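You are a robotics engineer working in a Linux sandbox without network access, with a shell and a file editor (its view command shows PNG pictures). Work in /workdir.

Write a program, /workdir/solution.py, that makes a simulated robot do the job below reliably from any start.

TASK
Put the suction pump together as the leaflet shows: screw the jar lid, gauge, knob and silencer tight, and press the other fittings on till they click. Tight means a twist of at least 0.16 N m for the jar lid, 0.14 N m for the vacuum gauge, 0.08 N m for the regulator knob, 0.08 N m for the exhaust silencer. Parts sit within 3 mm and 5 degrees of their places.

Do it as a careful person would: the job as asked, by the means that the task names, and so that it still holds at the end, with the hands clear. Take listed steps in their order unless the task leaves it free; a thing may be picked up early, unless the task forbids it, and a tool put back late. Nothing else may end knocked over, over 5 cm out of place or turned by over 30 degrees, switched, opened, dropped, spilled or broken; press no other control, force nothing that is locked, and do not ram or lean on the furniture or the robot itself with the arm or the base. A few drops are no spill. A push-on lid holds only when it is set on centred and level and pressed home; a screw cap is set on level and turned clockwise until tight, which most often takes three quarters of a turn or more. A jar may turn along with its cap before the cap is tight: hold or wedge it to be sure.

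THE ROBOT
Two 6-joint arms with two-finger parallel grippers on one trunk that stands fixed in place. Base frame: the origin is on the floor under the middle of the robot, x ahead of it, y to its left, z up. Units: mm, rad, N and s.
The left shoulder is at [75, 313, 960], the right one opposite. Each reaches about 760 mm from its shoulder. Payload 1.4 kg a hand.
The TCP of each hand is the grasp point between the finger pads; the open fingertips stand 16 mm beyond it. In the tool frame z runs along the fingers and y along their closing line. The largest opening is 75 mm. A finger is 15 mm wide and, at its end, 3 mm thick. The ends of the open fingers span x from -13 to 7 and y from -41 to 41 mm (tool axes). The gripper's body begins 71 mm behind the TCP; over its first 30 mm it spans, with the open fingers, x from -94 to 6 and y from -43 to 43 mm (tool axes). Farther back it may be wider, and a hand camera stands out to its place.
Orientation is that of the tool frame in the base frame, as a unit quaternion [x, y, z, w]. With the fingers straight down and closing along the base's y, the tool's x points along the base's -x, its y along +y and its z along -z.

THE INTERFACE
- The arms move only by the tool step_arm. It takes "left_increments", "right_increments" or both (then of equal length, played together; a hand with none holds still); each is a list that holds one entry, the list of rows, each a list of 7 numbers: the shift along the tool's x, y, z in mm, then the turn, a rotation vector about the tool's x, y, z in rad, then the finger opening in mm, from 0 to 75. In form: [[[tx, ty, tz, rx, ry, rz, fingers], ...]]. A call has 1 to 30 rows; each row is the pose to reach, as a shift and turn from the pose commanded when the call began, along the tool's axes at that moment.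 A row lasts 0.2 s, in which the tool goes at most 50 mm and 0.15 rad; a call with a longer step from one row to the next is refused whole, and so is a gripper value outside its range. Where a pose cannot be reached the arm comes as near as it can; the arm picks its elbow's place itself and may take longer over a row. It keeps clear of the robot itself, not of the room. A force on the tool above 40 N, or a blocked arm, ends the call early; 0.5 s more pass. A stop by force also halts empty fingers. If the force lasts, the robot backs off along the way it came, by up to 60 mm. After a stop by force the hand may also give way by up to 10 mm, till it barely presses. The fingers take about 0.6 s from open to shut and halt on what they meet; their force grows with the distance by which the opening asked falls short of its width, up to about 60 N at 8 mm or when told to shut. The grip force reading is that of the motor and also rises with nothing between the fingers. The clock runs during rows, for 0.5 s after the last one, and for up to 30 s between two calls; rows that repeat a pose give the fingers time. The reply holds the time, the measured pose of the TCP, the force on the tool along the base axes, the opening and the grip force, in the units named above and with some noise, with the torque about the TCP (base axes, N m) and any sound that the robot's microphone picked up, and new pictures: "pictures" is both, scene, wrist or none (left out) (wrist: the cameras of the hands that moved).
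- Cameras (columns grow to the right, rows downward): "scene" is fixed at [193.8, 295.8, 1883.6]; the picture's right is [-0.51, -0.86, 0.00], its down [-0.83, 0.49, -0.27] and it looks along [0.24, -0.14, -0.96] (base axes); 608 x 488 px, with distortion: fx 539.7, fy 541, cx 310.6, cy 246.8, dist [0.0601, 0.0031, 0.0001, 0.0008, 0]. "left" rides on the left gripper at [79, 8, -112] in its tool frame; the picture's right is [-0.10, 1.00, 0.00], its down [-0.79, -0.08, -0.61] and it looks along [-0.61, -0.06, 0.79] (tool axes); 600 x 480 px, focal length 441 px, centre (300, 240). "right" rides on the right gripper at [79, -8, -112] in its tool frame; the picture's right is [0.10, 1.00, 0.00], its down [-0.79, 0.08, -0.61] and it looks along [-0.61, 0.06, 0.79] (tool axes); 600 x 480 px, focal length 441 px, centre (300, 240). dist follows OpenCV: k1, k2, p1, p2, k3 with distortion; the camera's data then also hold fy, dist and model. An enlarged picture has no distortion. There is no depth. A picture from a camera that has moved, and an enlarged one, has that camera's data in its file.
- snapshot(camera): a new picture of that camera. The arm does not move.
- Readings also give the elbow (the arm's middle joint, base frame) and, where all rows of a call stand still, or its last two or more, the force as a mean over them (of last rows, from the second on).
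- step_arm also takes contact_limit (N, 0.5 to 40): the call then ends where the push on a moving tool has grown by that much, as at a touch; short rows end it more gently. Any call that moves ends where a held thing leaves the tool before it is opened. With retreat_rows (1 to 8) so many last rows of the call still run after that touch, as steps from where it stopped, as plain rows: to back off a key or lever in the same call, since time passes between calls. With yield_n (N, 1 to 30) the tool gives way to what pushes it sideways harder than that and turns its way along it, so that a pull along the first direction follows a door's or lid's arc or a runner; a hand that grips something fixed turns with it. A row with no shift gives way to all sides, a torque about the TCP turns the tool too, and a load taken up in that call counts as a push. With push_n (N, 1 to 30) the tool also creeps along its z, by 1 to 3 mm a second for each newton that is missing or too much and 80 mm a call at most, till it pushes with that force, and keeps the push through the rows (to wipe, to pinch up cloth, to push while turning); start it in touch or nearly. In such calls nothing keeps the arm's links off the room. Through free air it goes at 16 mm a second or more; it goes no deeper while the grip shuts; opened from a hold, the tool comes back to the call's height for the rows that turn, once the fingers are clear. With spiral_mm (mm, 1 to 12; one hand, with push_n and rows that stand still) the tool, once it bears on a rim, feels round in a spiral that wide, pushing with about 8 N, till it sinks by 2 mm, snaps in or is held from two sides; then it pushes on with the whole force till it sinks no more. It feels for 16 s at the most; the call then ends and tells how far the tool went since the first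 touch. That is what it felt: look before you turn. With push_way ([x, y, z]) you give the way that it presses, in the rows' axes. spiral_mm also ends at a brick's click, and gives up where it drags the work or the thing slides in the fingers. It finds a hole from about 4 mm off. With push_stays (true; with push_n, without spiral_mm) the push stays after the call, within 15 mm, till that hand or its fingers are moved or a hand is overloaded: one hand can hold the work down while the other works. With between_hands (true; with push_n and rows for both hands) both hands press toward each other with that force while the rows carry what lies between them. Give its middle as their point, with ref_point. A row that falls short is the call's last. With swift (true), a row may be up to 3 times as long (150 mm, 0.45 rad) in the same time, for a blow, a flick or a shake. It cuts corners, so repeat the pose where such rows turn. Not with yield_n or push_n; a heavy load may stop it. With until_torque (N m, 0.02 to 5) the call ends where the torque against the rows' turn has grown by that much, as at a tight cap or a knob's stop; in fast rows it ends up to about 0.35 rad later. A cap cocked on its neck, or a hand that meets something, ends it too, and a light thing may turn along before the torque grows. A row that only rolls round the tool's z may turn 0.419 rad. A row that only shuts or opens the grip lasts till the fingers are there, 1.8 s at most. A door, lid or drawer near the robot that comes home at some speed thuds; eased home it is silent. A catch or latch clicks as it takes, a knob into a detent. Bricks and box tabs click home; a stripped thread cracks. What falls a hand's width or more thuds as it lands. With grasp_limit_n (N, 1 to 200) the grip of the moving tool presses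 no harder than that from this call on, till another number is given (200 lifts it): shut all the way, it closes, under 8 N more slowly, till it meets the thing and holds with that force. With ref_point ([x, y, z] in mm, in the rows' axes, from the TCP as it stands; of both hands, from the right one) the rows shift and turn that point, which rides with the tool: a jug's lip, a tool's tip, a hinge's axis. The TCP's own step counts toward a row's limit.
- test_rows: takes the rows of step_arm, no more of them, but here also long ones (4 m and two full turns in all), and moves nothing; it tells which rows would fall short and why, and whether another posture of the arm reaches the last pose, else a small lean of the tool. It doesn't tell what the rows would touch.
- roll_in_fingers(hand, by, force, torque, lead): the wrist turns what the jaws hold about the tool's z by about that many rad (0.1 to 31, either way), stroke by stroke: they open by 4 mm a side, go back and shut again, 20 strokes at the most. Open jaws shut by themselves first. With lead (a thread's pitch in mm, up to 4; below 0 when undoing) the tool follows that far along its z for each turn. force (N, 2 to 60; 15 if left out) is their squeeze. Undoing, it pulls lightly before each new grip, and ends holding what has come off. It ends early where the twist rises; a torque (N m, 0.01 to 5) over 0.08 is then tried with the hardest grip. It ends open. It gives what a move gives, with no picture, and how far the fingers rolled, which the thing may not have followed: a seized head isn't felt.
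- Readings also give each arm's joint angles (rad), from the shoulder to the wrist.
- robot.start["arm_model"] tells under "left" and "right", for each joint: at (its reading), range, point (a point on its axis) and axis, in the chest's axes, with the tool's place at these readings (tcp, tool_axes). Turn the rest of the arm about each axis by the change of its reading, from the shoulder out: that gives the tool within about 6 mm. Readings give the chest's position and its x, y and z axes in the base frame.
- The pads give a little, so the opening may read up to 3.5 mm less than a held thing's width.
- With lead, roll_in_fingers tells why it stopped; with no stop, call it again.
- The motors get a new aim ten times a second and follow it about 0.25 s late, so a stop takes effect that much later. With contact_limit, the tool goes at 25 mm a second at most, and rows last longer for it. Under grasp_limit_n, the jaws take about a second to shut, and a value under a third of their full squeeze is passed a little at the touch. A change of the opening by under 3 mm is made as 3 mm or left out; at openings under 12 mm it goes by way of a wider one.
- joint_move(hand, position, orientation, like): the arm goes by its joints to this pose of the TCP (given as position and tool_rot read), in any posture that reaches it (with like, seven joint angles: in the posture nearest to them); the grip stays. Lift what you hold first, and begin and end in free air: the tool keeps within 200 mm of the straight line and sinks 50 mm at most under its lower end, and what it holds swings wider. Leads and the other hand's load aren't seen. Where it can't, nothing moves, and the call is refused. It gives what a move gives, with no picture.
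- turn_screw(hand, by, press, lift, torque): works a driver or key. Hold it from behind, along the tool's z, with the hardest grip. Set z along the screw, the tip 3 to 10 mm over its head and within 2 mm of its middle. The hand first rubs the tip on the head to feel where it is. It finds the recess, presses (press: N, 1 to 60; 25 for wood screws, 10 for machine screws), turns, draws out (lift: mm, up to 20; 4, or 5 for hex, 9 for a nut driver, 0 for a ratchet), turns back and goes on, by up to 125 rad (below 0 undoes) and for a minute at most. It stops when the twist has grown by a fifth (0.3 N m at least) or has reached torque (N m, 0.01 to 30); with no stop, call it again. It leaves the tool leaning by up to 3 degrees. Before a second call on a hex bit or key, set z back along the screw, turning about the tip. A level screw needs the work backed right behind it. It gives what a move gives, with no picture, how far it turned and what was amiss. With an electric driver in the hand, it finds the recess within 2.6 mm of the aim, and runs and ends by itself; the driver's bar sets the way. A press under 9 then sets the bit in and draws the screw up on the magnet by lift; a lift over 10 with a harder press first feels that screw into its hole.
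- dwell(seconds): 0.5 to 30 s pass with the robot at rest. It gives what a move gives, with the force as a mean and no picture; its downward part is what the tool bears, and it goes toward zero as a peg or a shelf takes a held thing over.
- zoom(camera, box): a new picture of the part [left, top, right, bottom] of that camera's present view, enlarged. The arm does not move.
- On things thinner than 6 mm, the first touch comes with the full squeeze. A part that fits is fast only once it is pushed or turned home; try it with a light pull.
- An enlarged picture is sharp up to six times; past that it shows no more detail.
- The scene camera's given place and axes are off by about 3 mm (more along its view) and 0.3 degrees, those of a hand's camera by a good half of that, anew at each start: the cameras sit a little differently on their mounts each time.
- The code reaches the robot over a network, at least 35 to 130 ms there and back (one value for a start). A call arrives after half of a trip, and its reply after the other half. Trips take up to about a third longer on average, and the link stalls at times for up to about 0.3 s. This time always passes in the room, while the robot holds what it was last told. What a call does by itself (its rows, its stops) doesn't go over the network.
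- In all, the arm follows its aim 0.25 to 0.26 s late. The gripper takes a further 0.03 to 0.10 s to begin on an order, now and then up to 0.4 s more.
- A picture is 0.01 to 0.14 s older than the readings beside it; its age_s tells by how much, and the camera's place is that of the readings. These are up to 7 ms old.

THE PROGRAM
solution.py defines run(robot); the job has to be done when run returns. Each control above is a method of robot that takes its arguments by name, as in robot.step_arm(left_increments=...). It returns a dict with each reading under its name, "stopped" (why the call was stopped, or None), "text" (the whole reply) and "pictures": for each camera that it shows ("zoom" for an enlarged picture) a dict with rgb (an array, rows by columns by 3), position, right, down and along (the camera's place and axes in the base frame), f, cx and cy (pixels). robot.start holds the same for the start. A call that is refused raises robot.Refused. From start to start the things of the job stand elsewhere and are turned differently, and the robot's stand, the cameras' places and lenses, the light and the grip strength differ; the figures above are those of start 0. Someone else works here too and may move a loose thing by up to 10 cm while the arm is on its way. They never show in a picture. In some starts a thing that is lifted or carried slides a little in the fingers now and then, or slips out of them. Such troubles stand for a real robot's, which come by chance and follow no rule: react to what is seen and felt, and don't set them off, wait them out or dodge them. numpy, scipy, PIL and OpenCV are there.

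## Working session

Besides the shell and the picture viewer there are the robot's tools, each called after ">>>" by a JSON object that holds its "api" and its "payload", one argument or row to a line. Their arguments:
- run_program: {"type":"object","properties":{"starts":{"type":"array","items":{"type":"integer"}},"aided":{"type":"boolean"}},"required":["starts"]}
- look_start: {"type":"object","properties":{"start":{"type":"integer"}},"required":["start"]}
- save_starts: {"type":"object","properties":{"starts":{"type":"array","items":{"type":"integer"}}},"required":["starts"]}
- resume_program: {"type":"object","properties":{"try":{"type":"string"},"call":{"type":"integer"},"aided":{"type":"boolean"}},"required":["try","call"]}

Start 0 reads:
t: 0.0
left_position: [237.5, 497.0, 996.3]
left_tool_rot: [-0.006, 1.0, 0.002, -0.004]
left_wrist_force: [1.0, 0.7, 0.2]
left_moment: [0.03, 0.01, 0.01]
left_opening: 75.0
left_grip_force: 0.1
left_joint angles: [-0.724, 0.098, 0.0, 1.66, 1.388, 1.58, -0.71]
left_elbow: [94.1, 330.1, 1223.1]
right_position: [285.1, -429.0, 996.1]
right_tool_rot: [0.007, 1.0, 0.001, -0.003]
right_wrist_force: [0.5, 0.6, 0.6]
right_moment: [0.01, -0.02, -0.01]
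right_opening: 75.0
right_grip_force: 0.1
right_joint angles: [-0.447, 0.11, 0.0, 1.648, 1.393, 1.573, -0.435]
right_elbow: [104.0, -321.0, 1221.9]
chest position: [-0.0, 0.0, 960.0]
chest axes: [[1.0, -0.0004, 0.0], [0.0004, 1.0, 0.0], [0.0, 0.0, 1.0]]
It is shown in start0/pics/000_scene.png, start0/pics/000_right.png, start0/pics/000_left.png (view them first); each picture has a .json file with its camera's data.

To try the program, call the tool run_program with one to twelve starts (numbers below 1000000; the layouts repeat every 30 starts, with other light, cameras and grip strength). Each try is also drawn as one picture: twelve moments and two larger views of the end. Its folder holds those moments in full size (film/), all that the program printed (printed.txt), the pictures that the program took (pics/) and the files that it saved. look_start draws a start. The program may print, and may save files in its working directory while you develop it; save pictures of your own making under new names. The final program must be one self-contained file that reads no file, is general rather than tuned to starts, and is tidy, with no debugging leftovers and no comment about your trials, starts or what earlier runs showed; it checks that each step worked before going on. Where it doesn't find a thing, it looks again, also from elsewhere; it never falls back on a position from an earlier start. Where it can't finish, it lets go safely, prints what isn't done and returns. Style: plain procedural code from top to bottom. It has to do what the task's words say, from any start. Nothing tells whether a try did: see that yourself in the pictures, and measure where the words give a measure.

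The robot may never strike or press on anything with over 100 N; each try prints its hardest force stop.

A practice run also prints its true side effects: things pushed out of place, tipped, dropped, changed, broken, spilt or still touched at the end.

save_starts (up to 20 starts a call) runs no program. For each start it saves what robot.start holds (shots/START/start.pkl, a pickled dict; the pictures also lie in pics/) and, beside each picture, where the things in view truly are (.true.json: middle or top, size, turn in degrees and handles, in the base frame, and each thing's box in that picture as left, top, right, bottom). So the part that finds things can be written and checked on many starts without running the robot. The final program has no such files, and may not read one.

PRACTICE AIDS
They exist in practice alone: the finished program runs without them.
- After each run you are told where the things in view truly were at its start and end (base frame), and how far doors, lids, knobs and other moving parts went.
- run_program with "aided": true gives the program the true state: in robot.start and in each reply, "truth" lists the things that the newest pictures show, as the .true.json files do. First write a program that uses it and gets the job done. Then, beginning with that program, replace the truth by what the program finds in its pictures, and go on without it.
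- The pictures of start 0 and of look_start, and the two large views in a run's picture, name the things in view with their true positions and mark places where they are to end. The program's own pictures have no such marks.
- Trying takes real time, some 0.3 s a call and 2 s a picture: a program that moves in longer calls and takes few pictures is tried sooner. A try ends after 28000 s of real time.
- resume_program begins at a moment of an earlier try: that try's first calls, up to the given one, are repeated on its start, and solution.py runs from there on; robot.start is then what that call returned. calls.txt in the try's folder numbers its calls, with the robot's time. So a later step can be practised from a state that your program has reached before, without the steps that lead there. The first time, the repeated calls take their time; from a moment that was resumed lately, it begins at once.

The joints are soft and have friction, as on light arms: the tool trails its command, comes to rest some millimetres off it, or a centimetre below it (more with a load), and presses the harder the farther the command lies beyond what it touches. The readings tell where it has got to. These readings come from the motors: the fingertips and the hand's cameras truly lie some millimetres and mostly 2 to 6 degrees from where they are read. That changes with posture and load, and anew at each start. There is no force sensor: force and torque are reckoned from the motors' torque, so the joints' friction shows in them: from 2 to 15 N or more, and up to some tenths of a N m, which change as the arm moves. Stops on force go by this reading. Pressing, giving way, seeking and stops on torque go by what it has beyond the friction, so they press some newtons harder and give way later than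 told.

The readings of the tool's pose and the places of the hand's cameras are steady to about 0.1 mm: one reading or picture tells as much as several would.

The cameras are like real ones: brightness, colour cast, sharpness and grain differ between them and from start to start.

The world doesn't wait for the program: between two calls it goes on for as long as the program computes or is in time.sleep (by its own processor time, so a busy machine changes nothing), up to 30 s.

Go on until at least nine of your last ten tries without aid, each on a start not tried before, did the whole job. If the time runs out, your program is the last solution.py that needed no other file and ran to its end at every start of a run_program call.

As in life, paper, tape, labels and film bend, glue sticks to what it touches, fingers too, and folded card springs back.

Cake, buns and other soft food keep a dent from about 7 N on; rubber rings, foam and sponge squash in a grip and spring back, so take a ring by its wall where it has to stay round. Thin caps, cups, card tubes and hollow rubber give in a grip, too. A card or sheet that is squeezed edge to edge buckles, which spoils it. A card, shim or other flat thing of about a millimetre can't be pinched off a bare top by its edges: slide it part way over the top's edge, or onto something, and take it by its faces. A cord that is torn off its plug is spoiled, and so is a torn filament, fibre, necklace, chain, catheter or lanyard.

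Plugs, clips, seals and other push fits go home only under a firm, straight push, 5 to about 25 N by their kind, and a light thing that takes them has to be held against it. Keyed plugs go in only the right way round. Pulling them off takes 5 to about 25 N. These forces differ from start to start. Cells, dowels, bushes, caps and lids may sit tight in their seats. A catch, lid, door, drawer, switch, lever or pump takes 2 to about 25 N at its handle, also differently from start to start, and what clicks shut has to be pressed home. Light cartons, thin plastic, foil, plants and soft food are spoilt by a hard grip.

```bash
cd /workdir; ls -laR . | head -50; for f in start0/pics/*.json; do echo $f; cat $f; echo; done; nproc; free -g; python3 -V; pip list 2>/dev/null
```

```text
.:
total 16
drwxr-xr-x  4 agent agent 4096 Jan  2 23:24 .
drwxr-xr-x 22 root  root  4096 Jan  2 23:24 ..
drwxr-xr-x  2 agent agent 4096 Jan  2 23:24 pics
drwxr-xr-x  3 agent agent 4096 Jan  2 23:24 start0

./pics:
total 8
drwxr-xr-x 2 agent agent 4096 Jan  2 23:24 .
drwxr-xr-x 4 agent agent 4096 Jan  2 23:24 ..

./start0:
total 12
drwxr-xr-x 3 agent agent 4096 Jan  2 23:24 .
drwxr-xr-x 4 agent agent 4096 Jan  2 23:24 ..
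drwxr-xr-x 2 agent agent 4096 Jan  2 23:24 pics

./start0/pics:
total 1224
drwxr-xr-x 2 agent agent   4096 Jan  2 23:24 .
drwxr-xr-x 3 agent agent   4096 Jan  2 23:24 ..
-rw-r--r-- 1 agent agent    195 Jan  1  1970 000_left.json
-rw-r--r-- 1 agent agent 342984 Jan  1  1970 000_left.png
-rw-r--r-- 1 agent agent    197 Jan  1  1970 000_right.json
-rw-r--r-- 1 agent agent 422553 Jan  1  1970 000_right.png
-rw-r--r-- 1 agent agent    274 Jan  1  1970 000_scene.json
-rw-r--r-- 1 agent agent 460269 Jan  1  1970 000_scene.png
start0/pics/000_left.json
{"position": [160.1, 503.8, 1109.9], "right": [0.085, 0.9964, 0.0045], "down": [0.794, -0.0704, 0.6038], "along": [0.6019, -0.0478, -0.7972], "f": 441.0, "cx": 300.0, "cy": 240.0, "age_s": 0.046}
start0/pics/000_right.json
{"position": [207.9, -435.9, 1108.7], "right": [-0.0832, 0.9966, 0.0042], "down": [0.7933, 0.0638, 0.6055], "along": [0.6031, 0.0537, -0.7959], "f": 441.0, "cx": 300.0, "cy": 240.0, "age_s": 0.036}
start0/pics/000_scene.json
{"position": [193.8, 295.8, 1883.6], "right": [-0.5096, -0.8604, 0.0], "down": [-0.8276, 0.4902, -0.2734], "along": [0.2352, -0.1393, -0.9619], "f": 539.7, "cx": 310.6, "cy": 246.8, "fy": 541.0, "dist": [0.0601, 0.0031, 0.0001, 0.0008, 0], "model": "radial", "age_s": 0.027}
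2
               total        used        free      shared  buff/cache   available
Mem:               3           0           3           0           0           3
Swap:              0           0           0
Python 3.13.15
```

View /workdir/start0/pics/000_scene.png

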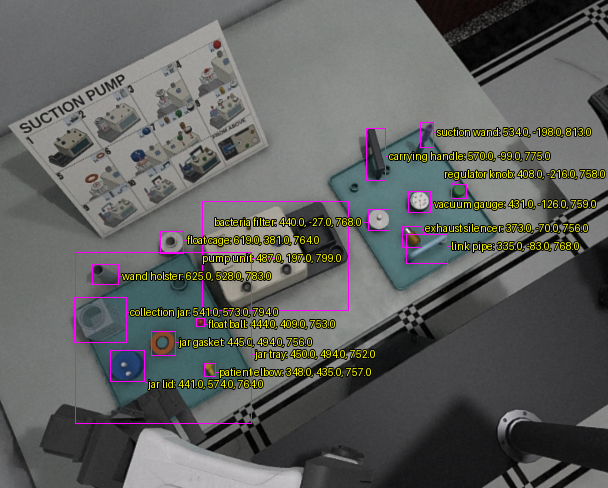

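View /workdir/start0/pics/000_right.png

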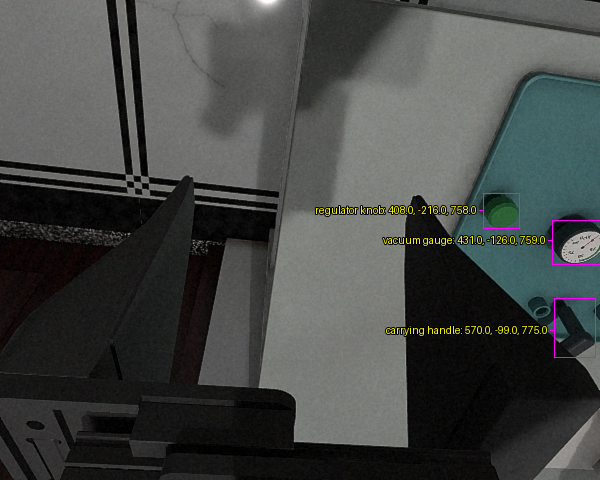

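View /workdir/start0/pics/000_left.png

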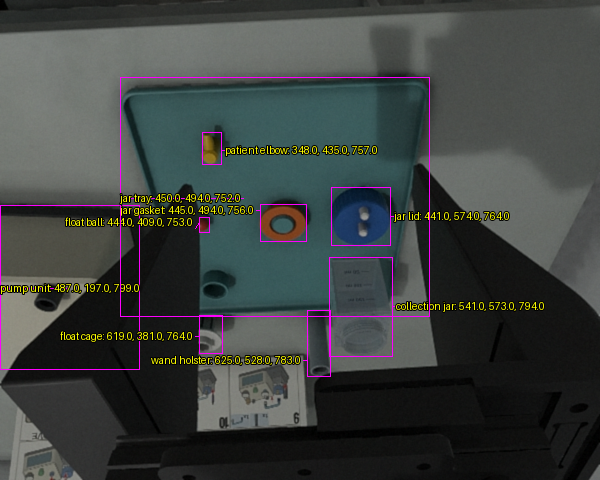

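```bash
cd /workdir; cat > solution.py <<'EOF'
import numpy as np, json
from PIL import Image
def run(robot):
    s = robot.start
    for k,v in s.items():
        if k!='pictures': print(k, v)
    boxes = [[0,10,280,240],[10,90,130,190],[90,50,210,150],[150,20,270,120],[50,140,170,240],[120,100,240,200],[170,70,290,170],
      [200,190,360,320],[60,220,260,420],[320,110,500,300]]
    for i,b in enumerate(boxes):
        r = robot.zoom(camera='scene', box=b)
        p = r['pictures']['zoom']
        print(r['text'], {k:v for k,v in p.items() if k!='rgb'}, p['rgb'].shape)
EOF
```

```text
(no output)
```

>>> {"api": "run_program", "payload": {
  "starts": [0],
  "aided": true
}}

```text
start 0: the program ran to its end; ended at 1 s after 10 calls; force stops 0; side effects: none; picture: runs/001_start0/film.png
truly, at the start (base frame, mm): pump unit middle [487.0, 197.0, 799.0], turned 84.0 degrees; collection jar middle [541.0, 573.0, 794.0], turned -91.0 degrees; float cage middle [619.0, 381.0, 764.0], turned 95.0 degrees; float ball middle [444.0, 409.0, 753.0], turned -91.0 degrees; jar gasket middle [445.0, 494.0, 756.0], turned -91.0 degrees; wand holster middle [625.0, 528.0, 783.0], turned -80.0 degrees; suction wand middle [534.0, -198.0, 813.0], turned -91.0 degrees; jar lid middle [441.0, 574.0, 764.0], turned -91.0 degrees; patient elbow middle [348.0, 435.0, 757.0], turned -91.0 degrees; bacteria filter middle [440.0, -27.0, 768.0], turned -91.0 degrees; link pipe middle [335.0, -83.0, 768.0], turned -90.0 degrees; vacuum gauge middle [431.0, -126.0, 759.0], turned -71.0 degrees; regulator knob middle [408.0, -216.0, 758.0], turned 30.0 degrees; exhaust silencer middle [373.0, -70.0, 756.0], turned -84.0 degrees; carrying handle middle [570.0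, -99.0, 775.0], turned 161.0 degrees; jar tray middle [450.0, 494.0, 752.0], turned -91.0 degrees
truly, at the end (base frame, mm): pump unit middle [487.0, 197.0, 799.0], turned 84.0 degrees; collection jar middle [541.0, 573.0, 794.0], turned -91.0 degrees; float cage middle [619.0, 381.0, 764.0], turned 95.0 degrees; float ball middle [444.0, 409.0, 753.0], turned -91.0 degrees; jar gasket middle [445.0, 494.0, 756.0], turned -91.0 degrees; wand holster middle [625.0, 528.0, 783.0], turned -80.0 degrees; suction wand middle [534.0, -198.0, 813.0], turned -91.0 degrees; jar lid middle [441.0, 574.0, 764.0], turned -91.0 degrees; patient elbow middle [348.0, 435.0, 757.0], turned -91.0 degrees; bacteria filter middle [440.0, -27.0, 768.0], turned -91.0 degrees; link pipe middle [335.0, -83.0, 768.0], turned -90.0 degrees; vacuum gauge middle [431.0, -126.0, 759.0], turned -71.0 degrees; regulator knob middle [408.0, -216.0, 758.0], turned 30.0 degrees; exhaust silencer middle [373.0, -70.0, 756.0], turned -84.0 degrees; carrying handle middle [570.0, -99.0, 775.0], turned 161.0 degrees; jar tray middle [450.0, 494.0, 752.0], turned -91.0 degrees
76,  0.4902, -0.2734]), 'along': array([ 0.2352, -0.1393, -0.9619]), 'f': 2650.2, 'cx': 1467.8, 'cy': 759.7, 'age_s': 0.047} (486, 608, 3)
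4.91 times; it has an f, cx and cy of its own {'position': array([ 193.8,  295.8, 1883.6]), 'right': array([-0.5096, -0.8604,  0.    ]), 'down': array([-0.8276,  0.4902, -0.2734]), 'along': array([ 0.2352, -0.1393, -0.9619]), 'f': 2652.4, 'cx': 1085.2, 'cy': 955.6, 'age_s': 0.051} (486, 608, 3)
4.94 times; it has an f, cx and cy of its own {'position': array([ 193.8,  295.8, 1883.6]), 'right': array([-0.5096, -0.8604,  0.    ]), 'down': array([-0.8276,  0.4902, -0.2734]), 'along': array([ 0.2352, -0.1393, -0.9619]), 'f': 2667.7, 'cx': 797.1, 'cy': 1106.7, 'age_s': 0.044} (486, 608, 3)
4.90 times; it has an f, cx and cy of its own {'position': array([ 193.8,  295.8, 1883.6]), 'right': array([-0.5096, -0.8604,  0.    ]), 'down': array([-0.8276,  0.4902, -0.2734]), 'along': array([ 0.2352, -0.1393, -0.9619]), 'f': 2645.9, 'cx': 1277.5, 'cy': 519.3, 'age_s': 0.038} (486, 608, 3)
4.90 times; it has an f, cx and cy of its own {'position': array([ 193.8,  295.8, 1883.6]), 'right': array([-0.5096, -0.8604,  0.    ]), 'down': array([-0.8276,  0.4902, -0.2734]), 'along': array([ 0.2352, -0.1393, -0.9619]), 'f': 2643.8, 'cx': 939.6, 'cy': 713.4, 'age_s': 0.054} (486, 608, 3)
4.91 times; it has an f, cx and cy of its own {'position': array([ 193.8,  295.8, 1883.6]), 'right': array([-0.5096, -0.8604,  0.    ]), 'down': array([-0.8276,  0.4902, -0.2734]), 'along': array([ 0.2352, -0.1393, -0.9619]), 'f': 2650.2, 'cx': 698.1, 'cy': 860.6, 'age_s': 0.048} (486, 608, 3)
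3.75 times; it has an f, cx and cy of its own {'position': array([ 193.8,  295.8, 1883.6]), 'right': array([-0.5096, -0.8604,  0.    ]), 'down': array([-0.8276,  0.4902, -0.2734]), 'along': array([ 0.2352, -0.1393, -0.9619]), 'f': 2026.2, 'cx': 418.5, 'cy': 212.5, 'age_s': 0.051} (486, 608, 3)
2.45 times; it has an f, cx and cy of its own {'position': array([ 193.8,  295.8, 1883.6]), 'right': array([-0.5096, -0.8604,  0.    ]), 'down': array([-0.8276,  0.4902, -0.2734]), 'along': array([ 0.2352, -0.1393, -0.9619]), 'f': 1323.5, 'cx': 669.3, 'cy': 65.4, 'age_s': 0.055} (486, 608, 3)
2.57 times; it has an f, cx and cy of its own {'position': array([ 193.8,  295.8, 1883.6]), 'right': array([-0.5096, -0.8604,  0.    ]), 'down': array([-0.8276,  0.4902, -0.2734]), 'along': array([ 0.2352, -0.1393, -0.9619]), 'f': 1389.2, 'cx': 50.2, 'cy': 349.8, 'age_s': 0.048} (486, 608, 3)
```

>>> {"api": "save_starts", "payload": {
  "starts": [0,1,2,3,4,5,6,7,8,9,10,11,12,13,14,15,16,17,18,19]
}}

```text
shots/0: start.pkl, pics/000_scene.true.json, pics/000_right.true.json, pics/000_left.true.json
shots/1: start.pkl, pics/000_scene.true.json, pics/000_right.true.json, pics/000_left.true.json
shots/2: start.pkl, pics/000_scene.true.json, pics/000_right.true.json, pics/000_left.true.json
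shots/3: start.pkl, pics/000_scene.true.json, pics/000_right.true.json, pics/000_left.true.json
shots/4: start.pkl, pics/000_scene.true.json, pics/000_right.true.json, pics/000_left.true.json
shots/5: start.pkl, pics/000_scene.true.json, pics/000_right.true.json, pics/000_left.true.json
shots/6: start.pkl, pics/000_scene.true.json, pics/000_right.true.json, pics/000_left.true.json
shots/7: start.pkl, pics/000_scene.true.json, pics/000_right.true.json, pics/000_left.true.json
shots/8: start.pkl, pics/000_scene.true.json, pics/000_right.true.json, pics/000_left.true.json
shots/9: start.pkl, pics/000_scene.true.json, pics/000_right.true.json, pics/000_left.true.json
shots/10: start.pkl, pics/000_scene.true.json, pics/000_right.true.json, pics/000_left.true.json
shots/11: start.pkl, pics/000_scene.true.json, pics/000_right.true.json, pics/000_left.true.json
shots/12: start.pkl, pics/000_scene.true.json, pics/000_right.true.json, pics/000_left.true.json
shots/13: start.pkl, pics/000_scene.true.json, pics/000_right.true.json, pics/000_left.true.json
shots/14: start.pkl, pics/000_scene.true.json, pics/000_right.true.json, pics/000_left.true.json
shots/15: start.pkl, pics/000_scene.true.json, pics/000_right.true.json, pics/000_left.true.json
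shots/16: start.pkl, pics/000_scene.true.json, pics/000_right.true.json, pics/000_left.true.json
shots/17: start.pkl, pics/000_scene.true.json, pics/000_right.true.json, pics/000_left.true.json
shots/18: start.pkl, pics/000_scene.true.json, pics/000_right.true.json, pics/000_left.true.json
shots/19: start.pkl, pics/000_scene.true.json, pics/000_right.true.json, pics/000_left.true.json
```

```bash
cd /workdir; ls -R runs/001_start0; cat runs/001_start0/printed.txt | head -60; cat runs/001_start0/calls.txt; cat shots/0/pics/000_scene.true.json
```

```text
runs/001_start0:
calls.txt
film
film.png
pics
printed.txt
solution.py

runs/001_start0/film:
00_0s.png
01_0s.png
02_0s.png
03_0s.png
04_0s.png
05_0s.png
06_1s.png
07_1s.png
08_1s.png
09_1s.png
10_1s.png
11_1s.png

runs/001_start0/pics:
000_left.json
000_left.png
000_right.json
000_right.png
000_scene.json
000_scene.png
001_zoom.json
001_zoom.png
002_zoom.json
002_zoom.png
003_zoom.json
003_zoom.png
004_zoom.json
004_zoom.png
005_zoom.json
005_zoom.png
006_zoom.json
006_zoom.png
007_zoom.json
007_zoom.png
008_zoom.json
008_zoom.png
009_zoom.json
009_zoom.png
010_zoom.json
010_zoom.png
stopped None
text t: 0.0
left_position: [237.5, 497.0, 996.3]
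left_tool_rot: [-0.006, 1.0, 0.002, -0.004]
left_wrist_force: [1.0, 0.7, 0.2]
left_moment: [0.03, 0.01, 0.01]
left_opening: 75.0
left_grip_force: 0.1
left_joint angles: [-0.724, 0.098, 0.0, 1.66, 1.388, 1.58, -0.71]
left_elbow: [94.1, 330.1, 1223.1]
right_position: [285.1, -429.0, 996.1]
right_tool_rot: [0.007, 1.0, 0.001, -0.003]
right_wrist_force: [0.5, 0.6, 0.6]
right_moment: [0.01, -0.02, -0.01]
right_opening: 75.0
right_grip_force: 0.1
right_joint angles: [-0.447, 0.11, 0.0, 1.648, 1.393, 1.573, -0.435]
right_elbow: [104.0, -321.0, 1221.9]
chest position: [-0.0, 0.0, 960.0]
chest axes: [[1.0, -0.0004, 0.0], [0.0004, 1.0, 0.0], [0.0, 0.0, 1.0]]
t 0.0
left_position [237.5, 497.0, 996.3]
left_tool_rot [-0.006, 1.0, 0.002, -0.004]
left_wrist_force [1.0, 0.7, 0.2]
left_moment [0.03, 0.01, 0.01]
left_opening 75.0
left_grip_force 0.1
left_joint angles [-0.724, 0.098, 0.0, 1.66, 1.388, 1.58, -0.71]
left_elbow [94.1, 330.1, 1223.1]
right_position [285.1, -429.0, 996.1]
right_tool_rot [0.007, 1.0, 0.001, -0.003]
right_wrist_force [0.5, 0.6, 0.6]
right_moment [0.01, -0.02, -0.01]
right_opening 75.0
right_grip_force 0.1
right_joint angles [-0.447, 0.11, 0.0, 1.648, 1.393, 1.573, -0.435]
right_elbow [104.0, -321.0, 1221.9]
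chest position [-0.0, 0.0, 960.0]
chest axes [[1.0, -0.0004, 0.0], [0.0004, 1.0, 0.0], [0.0, 0.0, 1.0]]
truth [{'name': 'pump unit', 'centre': [487.0, 197.0, 799.0], 'size': [270.0, 150.0, 119.0], 'yaw': 84.0, 'tilt': 0, 'foot_top_z': [740.0, 859.0]}, {'name': 'collection jar', 'centre': [541.0, 573.0, 794.0], 'size': [56.0, 56.0, 100.0], 'yaw': -91.0, 'tilt': 0, 'foot_top_z': [744.0, 844.0]}, {'name': 'float cage', 'centre': [619.0, 381.0, 764.0], 'size': [48.0, 48.0, 48.0], 'yaw': 95.0, 'tilt': 0, 'foot_top_z': [740.0, 788.0]}, {'name': 'float ball', 'centre': [444.0, 409.0, 753.0], 'size': [16.0, 16.0, 16.0], 'yaw': -91.0, 'tilt': 0, 'foot_top_z': [745.0, 761.0]}, {'name': 'jar gasket', 'centre': [445.0, 494.0, 756.0], 'size': [48.0, 48.0, 5.0], 'yaw': -91.0, 'tilt': 0, 'foot_top_z': [754.0, 759.0]}, {'name': 'wand holster', 'centre': [625.0, 528.0, 783.0], 'size': [24.0, 24.0, 85.0], 'yaw': -80.0, 'tilt': 0, 'foot_top_z': [740.0, 825.0]}, {'name': 'suction wand', 'centre': [534.0, -198.0, 813.0], 'size': [15.0, 15.0, 138.0], 'yaw': -91.0, 'tilt': 0, 'foot_top_z': [744.0, 882.0]}, {'name': 'jar lid', 'centre': [441.0, 574.0, 764.0], 'size': [58.0, 58.0, 40.0], 'yaw': -91.0, 'tilt': 0, 'foot_top_z': [744.0, 784.0]}, {'name': 'patient elbow', 'centre': [348.0, 435.0, 757.0], 'size': [14.0, 27.0, 26.0], 'yaw': -91.0, 'tilt': 0, 'foot_top_z': [744.0, 770.0]}, {'name': 'bacteria filter', 'centre': [440.0, -27.0, 768.0], 'size': [44.0, 44.0, 46.0], 'yaw': -91.0, 'tilt': 0, 'foot_top_z': [745.0, 791.0]}, {'name': 'link pipe', 'centre': [335.0, -83.0, 768.0], 'size': [100.0, 18.0, 48.0], 'yaw': -90.0, 'tilt': 0, 'foot_top_z': [744.0, 792.0]}, {'name': 'vacuum gauge', 'centre': [431.0, -126.0, 759.0], 'size': [44.0, 44.0, 30.0], 'yaw': -71.0, 'tilt': 0, 'foot_top_z': [744.0, 774.0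]}, {'name': 'regulator knob', 'centre': [408.0, -216.0, 758.0], 'size': [28.0, 28.0, 28.0], 'yaw': 30.0, 'tilt': 0, 'foot_top_z': [744.0, 772.0]}, {'name': 'exhaust silencer', 'centre': [373.0, -70.0, 756.0], 'size': [25.0, 25.0, 40.0], 'yaw': -84.0, 'tilt': 90, 'foot_top_z': [742.0, 771.0]}, {'name': 'carrying handle', 'centre': [570.0, -99.0, 775.0], 'size': [102.0, 18.0, 65.0], 'yaw': 161.0, 'tilt': 3, 'foot_top_z': [740.0, 810.0]}, {'name': 'jar tray', 'centre': [450.0, 494.0, 752.0], 'size': [260.0, 300.0, 24.0], 'yaw': -91.0, 'tilt': 0, 'foot_top_z': [740.0, 764.0]}]
arm_model {'left': {'at': [-0.72344, 0.09739, 0.0, 1.66033, 1.38806, 1.5797, -0.71], 'range': [[-2.58309, 3.01942], [-1.53589, 2.05949], [0.0, 0.0], [0.03491, 3.05433], [-1.53589, 1.53589], [0.03491, 3.10669], [-2.05949, 2.05949]], 'point': [[60.0, 300.0, -40.9], [75.0, 313.2, 0.0], [75.0, 313.2, 0.0], [94.3, 330.2, 262.7], [283.0, 497.0, 276.1], [312.4, 522.9, 202.0], [282.5, 496.9, 166.8]], 'axis': [[0.0, 0.0, -1.0], [-0.662, 0.7495, 0.0], [0.0, 0.0, 0.0], [-0.662, 0.7495, 0.0], [-0.662, 0.7495, 0.0], [0.7495, 0.662, -0.0042], [0.009, -0.0039, 1.0]], 'slides': [False, False, False, False, False, False, False], 'tcp': [237.3, 496.8, 36.2], 'tool_axes': [[-0.9999, -0.0134, 0.009], [-0.0134, 0.9999, 0.004], [-0.009, 0.0039, -1.0]]}, 'right': {'at': [-0.44698, 0.10926, 0.0, 1.64794, 1.39225, 1.57202, -0.43371], 'range': [[-2.58309, 3.01942], [-1.53589, 2.05949], [0.0, 0.0], [0.03491, 3.05433], [-1.53589, 1.53589], [0.03491, 3.10669], [-2.05949, 2.05949]], 'point': [[60.0, -300.0, -40.9], [78.0, -308.6, 0.0], [78.0, -308.6, 0.0], [104.0, -321.1, 262.4], [331.1, -429.9, 276.0], [366.2, -446.8, 201.7], [330.3, -429.6, 166.7]], 'axis': [[0.0, 0.0, 1.0], [0.4322, 0.9018, 0.0], [0.0, 0.0, 0.0], [0.4322, 0.9018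, 0.0], [0.4322, 0.9018, 0.0], [-0.9017, 0.4322, 0.0078], [-0.0076, 0.0022, -1.0]], 'slides': [False, False, False, False, False, False, False], 'tcp': [285.3, -428.7, 36.0], 'tool_axes': [[-0.9999, 0.0132, 0.0077], [0.0132, 0.9999, 0.0021], [-0.0076, 0.0022, -1.0]]}}
2.14 times; it has an f, cx and cy of its own {'position': array([ 193.8,  295.8, 1883.6]), 'right': array([-0.5096, -0.8604,  0.    ]), 'down': array([-0.8276,  0.4902, -0.2734]), 'along': array([ 0.2352, -0.1393, -0.9619]), 'f': 1157.3, 'cx': 659.3, 'cy': 500.7, 'age_s': 0.054} (486, 608, 3)
4.91 times; it has an f, cx and cy of its own {'position': array([ 193.8,  295.8, 1883.6]), 'right': array([-0.5096, -0.8604,  0.    ]), 'down': array([-0.8276,  0.4902, -0.2734]), 'along': array([ 0.2352, -0.1393, -0.9619]), 'f': 2650.2, 'cx': 1467.8, 'cy': 759.7, 'age_s': 0.047} (486, 608, 3)
4.91 times; it has an f, cx and cy of its own {'position': array([ 193.8,  295.8, 1883.6]), 'right': array([-0.5096, -0.8604,  0.    ]), 'down': array([-0.8276,  0.4902, -0.2734]), 'along': array([ 0.2352, -0.1393, -0.9619]), 'f': 2652.4, 'cx': 1085.2, 'cy': 955.6, 'age_s': 0.051} (486, 608, 3)
4.94 times; it has an f, cx and cy of its own {'position': array([ 193.8,  295.8, 1883.6]), 'right': array([-0.5096, -0.8604,  0.    ]), 'down': array([-0.8276,  0.4902, -0.2734]), 'along': array([ 0.2352, -0.1393, -0.9619]), 'f': 2667.7, 'cx': 797.1, 'cy': 1106.7, 'age_s': 0.044} (486, 608, 3)
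4.90 times; it has an f, cx and cy of its own {'position': array([ 193.8,  295.8, 1883.6]), 'right': array([-0.5096, -0.8604,  0.    ]), 'down': array([-0.8276,  0.4902, -0.2734]), 'along': array([ 0.2352, -0.1393, -0.9619]), 'f': 2645.9, 'cx': 1277.5, 'cy': 519.3, 'age_s': 0.038} (486, 608, 3)
4.90 times; it has an f, cx and cy of its own {'position': array([ 193.8,  295.8, 1883.6]), 'right': array([-0.5096, -0.8604,  0.    ]), 'down': array([-0.8276,  0.4902, -0.2734]), 'along': array([ 0.2352, -0.1393, -0.9619]), 'f': 2643.8, 'cx': 939.6, 'cy': 713.4, 'age_s': 0.054} (486, 608, 3)
4.91 times; it has an f, cx and cy of its own {'position': array([ 193.8,  295.8, 1883.6]), 'right': array([-0.5096, -0.8604,  0.    ]), 'down': array([-0.8276,  0.4902, -0.2734]), 'along': array([ 0.2352, -0.1393, -0.9619]), 'f': 2650.2, 'cx': 698.1, 'cy': 860.6, 'age_s': 0.048} (486, 608, 3)
3.75 times; it has an f, cx and cy of its own {'position': array([ 193.8,  295.8, 1883.6]), 'right': array([-0.5096, -0.8604,  0.    ]), 'down': array([-0.8276,  0.4902, -0.2734]), 'along': array([ 0.2352, -0.1393, -0.9619]), 'f': 2026.2, 'cx': 418.5, 'cy': 212.5, 'age_s': 0.051} (486, 608, 3)
2.45 times; it has an f, cx and cy of its own {'position': array([ 193.8,  295.8, 1883.6]), 'right': array([-0.5096, -0.8604,  0.    ]), 'down': array([-0.8276,  0.4902, -0.2734]), 'along': array([ 0.2352, -0.1393, -0.9619]), 'f': 1323.5, 'cx': 669.3, 'cy': 65.4, 'age_s': 0.055} (486, 608, 3)
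2.57 times; it has an f, cx and cy of its own {'position': array([ 193.8,  295.8, 1883.6]), 'right': array([-0.5096, -0.8604,  0.    ]), 'down': array([-0.8276,  0.4902, -0.2734]), 'along': array([ 0.2352, -0.1393, -0.9619]), 'f': 1389.2, 'cx': 50.2, 'cy': 349.8, 'age_s': 0.048} (486, 608, 3)
1 0.1 s zoom
2 0.1 s zoom
3 0.2 s zoom
4 0.2 s zoom
5 0.3 s zoom
6 0.4 s zoom
7 0.4 s zoom
8 0.5 s zoom
9 0.6 s zoom
10 0.6 s zoom
{"time_s": 0.0, "things": [{"name": "pump unit", "centre": [487.0, 197.0, 799.0], "size": [270.0, 150.0, 119.0], "yaw": 84.0, "tilt": 0, "foot_top_z": [740.0, 859.0], "box": [202, 201, 348, 310]}, {"name": "collection jar", "centre": [541.0, 573.0, 794.0], "size": [56.0, 56.0, 100.0], "yaw": -91.0, "tilt": 0, "foot_top_z": [744.0, 844.0], "box": [74, 297, 126, 342]}, {"name": "float cage", "centre": [619.0, 381.0, 764.0], "size": [48.0, 48.0, 48.0], "yaw": 95.0, "tilt": 0, "foot_top_z": [740.0, 788.0], "box": [160, 231, 183, 253]}, {"name": "float ball", "centre": [444.0, 409.0, 753.0], "size": [16.0, 16.0, 16.0], "yaw": -91.0, "tilt": 0, "foot_top_z": [745.0, 761.0], "box": [196, 318, 204, 326]}, {"name": "jar gasket", "centre": [445.0, 494.0, 756.0], "size": [48.0, 48.0, 5.0], "yaw": -91.0, "tilt": 0, "foot_top_z": [754.0, 759.0], "box": [151, 331, 175, 355]}, {"name": "wand holster", "centre": [625.0, 528.0, 783.0], "size": [24.0, 24.0, 85.0], "yaw": -80.0, "tilt": 0, "foot_top_z": [740.0, 825.0], "box": [92, 264, 118, 284]}, {"name": "suction wand", "centre": [534.0, -198.0, 813.0], "size": [15.0, 15.0, 138.0], "yaw": -91.0, "tilt": 0, "foot_top_z": [744.0, 882.0], "box": [420, 122, 433, 147]}, {"name": "jar lid", "centre": [441.0, 574.0, 764.0], "size": [58.0, 58.0, 40.0], "yaw": -91.0, "tilt": 0, "foot_top_z": [744.0, 784.0], "box": [110, 350, 144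, 381]}, {"name": "patient elbow", "centre": [348.0, 435.0, 757.0], "size": [14.0, 27.0, 26.0], "yaw": -91.0, "tilt": 0, "foot_top_z": [744.0, 770.0], "box": [204, 363, 215, 376]}, {"name": "bacteria filter", "centre": [440.0, -27.0, 768.0], "size": [44.0, 44.0, 46.0], "yaw": -91.0, "tilt": 0, "foot_top_z": [745.0, 791.0], "box": [368, 209, 389, 230]}, {"name": "link pipe", "centre": [335.0, -83.0, 768.0], "size": [100.0, 18.0, 48.0], "yaw": -90.0, "tilt": 0, "foot_top_z": [744.0, 792.0], "box": [406, 234, 447, 263]}, {"name": "vacuum gauge", "centre": [431.0, -126.0, 759.0], "size": [44.0, 44.0, 30.0], "yaw": -71.0, "tilt": 0, "foot_top_z": [744.0, 774.0], "box": [408, 191, 430, 212]}, {"name": "regulator knob", "centre": [408.0, -216.0, 758.0], "size": [28.0, 28.0, 28.0], "yaw": 30.0, "tilt": 0, "foot_top_z": [744.0, 772.0], "box": [451, 184, 466, 198]}, {"name": "exhaust silencer", "centre": [373.0, -70.0, 756.0], "size": [25.0, 25.0, 40.0], "yaw": -84.0, "tilt": 90, "foot_top_z": [742.0, 771.0], "box": [402, 226, 421, 247]}, {"name": "carrying handle", "centre": [570.0, -99.0, 775.0], "size": [102.0, 18.0, 65.0], "yaw": 161.0, "tilt": 3, "foot_top_z": [740.0, 810.0], "box": [366, 128, 385, 180]}, {"name": "jar tray", "centre": [450.0, 494.0, 752.0], "size": [260.0, 300.0, 24.0], "yaw": -91.0, "tilt": 0, "foot_top_z": [740.0, 764.0], "box": [75, 252, 251, 423]}]}
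```

View /workdir/runs/001_start0/film.png

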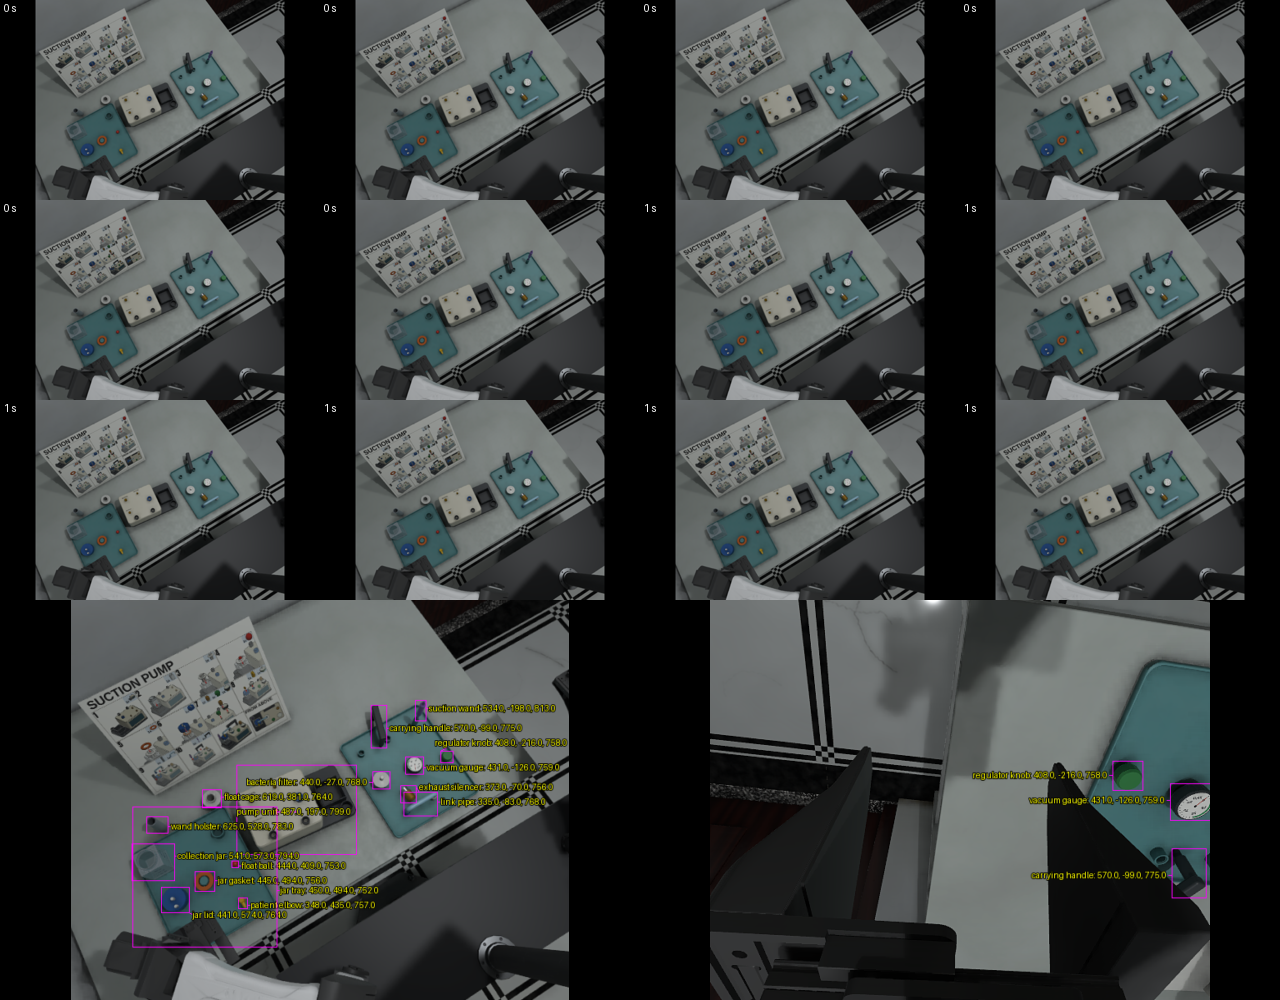

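```bash
cd /workdir; mkdir -p v; cat > mont.py <<'EOF'
import sys
from PIL import Image
def mont(files, out, cols=2, scale=1.0):
    ims=[Image.open(f).convert('RGB') if isinstance(f,str) else f for f in files]
    ims=[i.resize((int(i.width*scale),int(i.height*scale)),Image.LANCZOS) for i in ims]
    w=max(i.width for i in ims);h=max(i.height for i in ims)
    rows=(len(ims)+cols-1)//cols
    m=Image.new('RGB',(w*cols,h*rows))
    for k,i in enumerate(ims): m.paste(i,((k%cols)*w,(k//cols)*h))
    m.save(out)
if __name__=='__main__':
    mont(sys.argv[4:],sys.argv[1],int(sys.argv[2]),float(sys.argv[3]))
EOF
P=runs/001_start0/pics; python3 mont.py v/a.png 3 1 $P/00[2-7]_zoom.png; python3 mont.py v/b.png 2 1.3 $P/001_zoom.png $P/008_zoom.png $P/009_zoom.png $P/010_zoom.png
```

```text
(no output)
```

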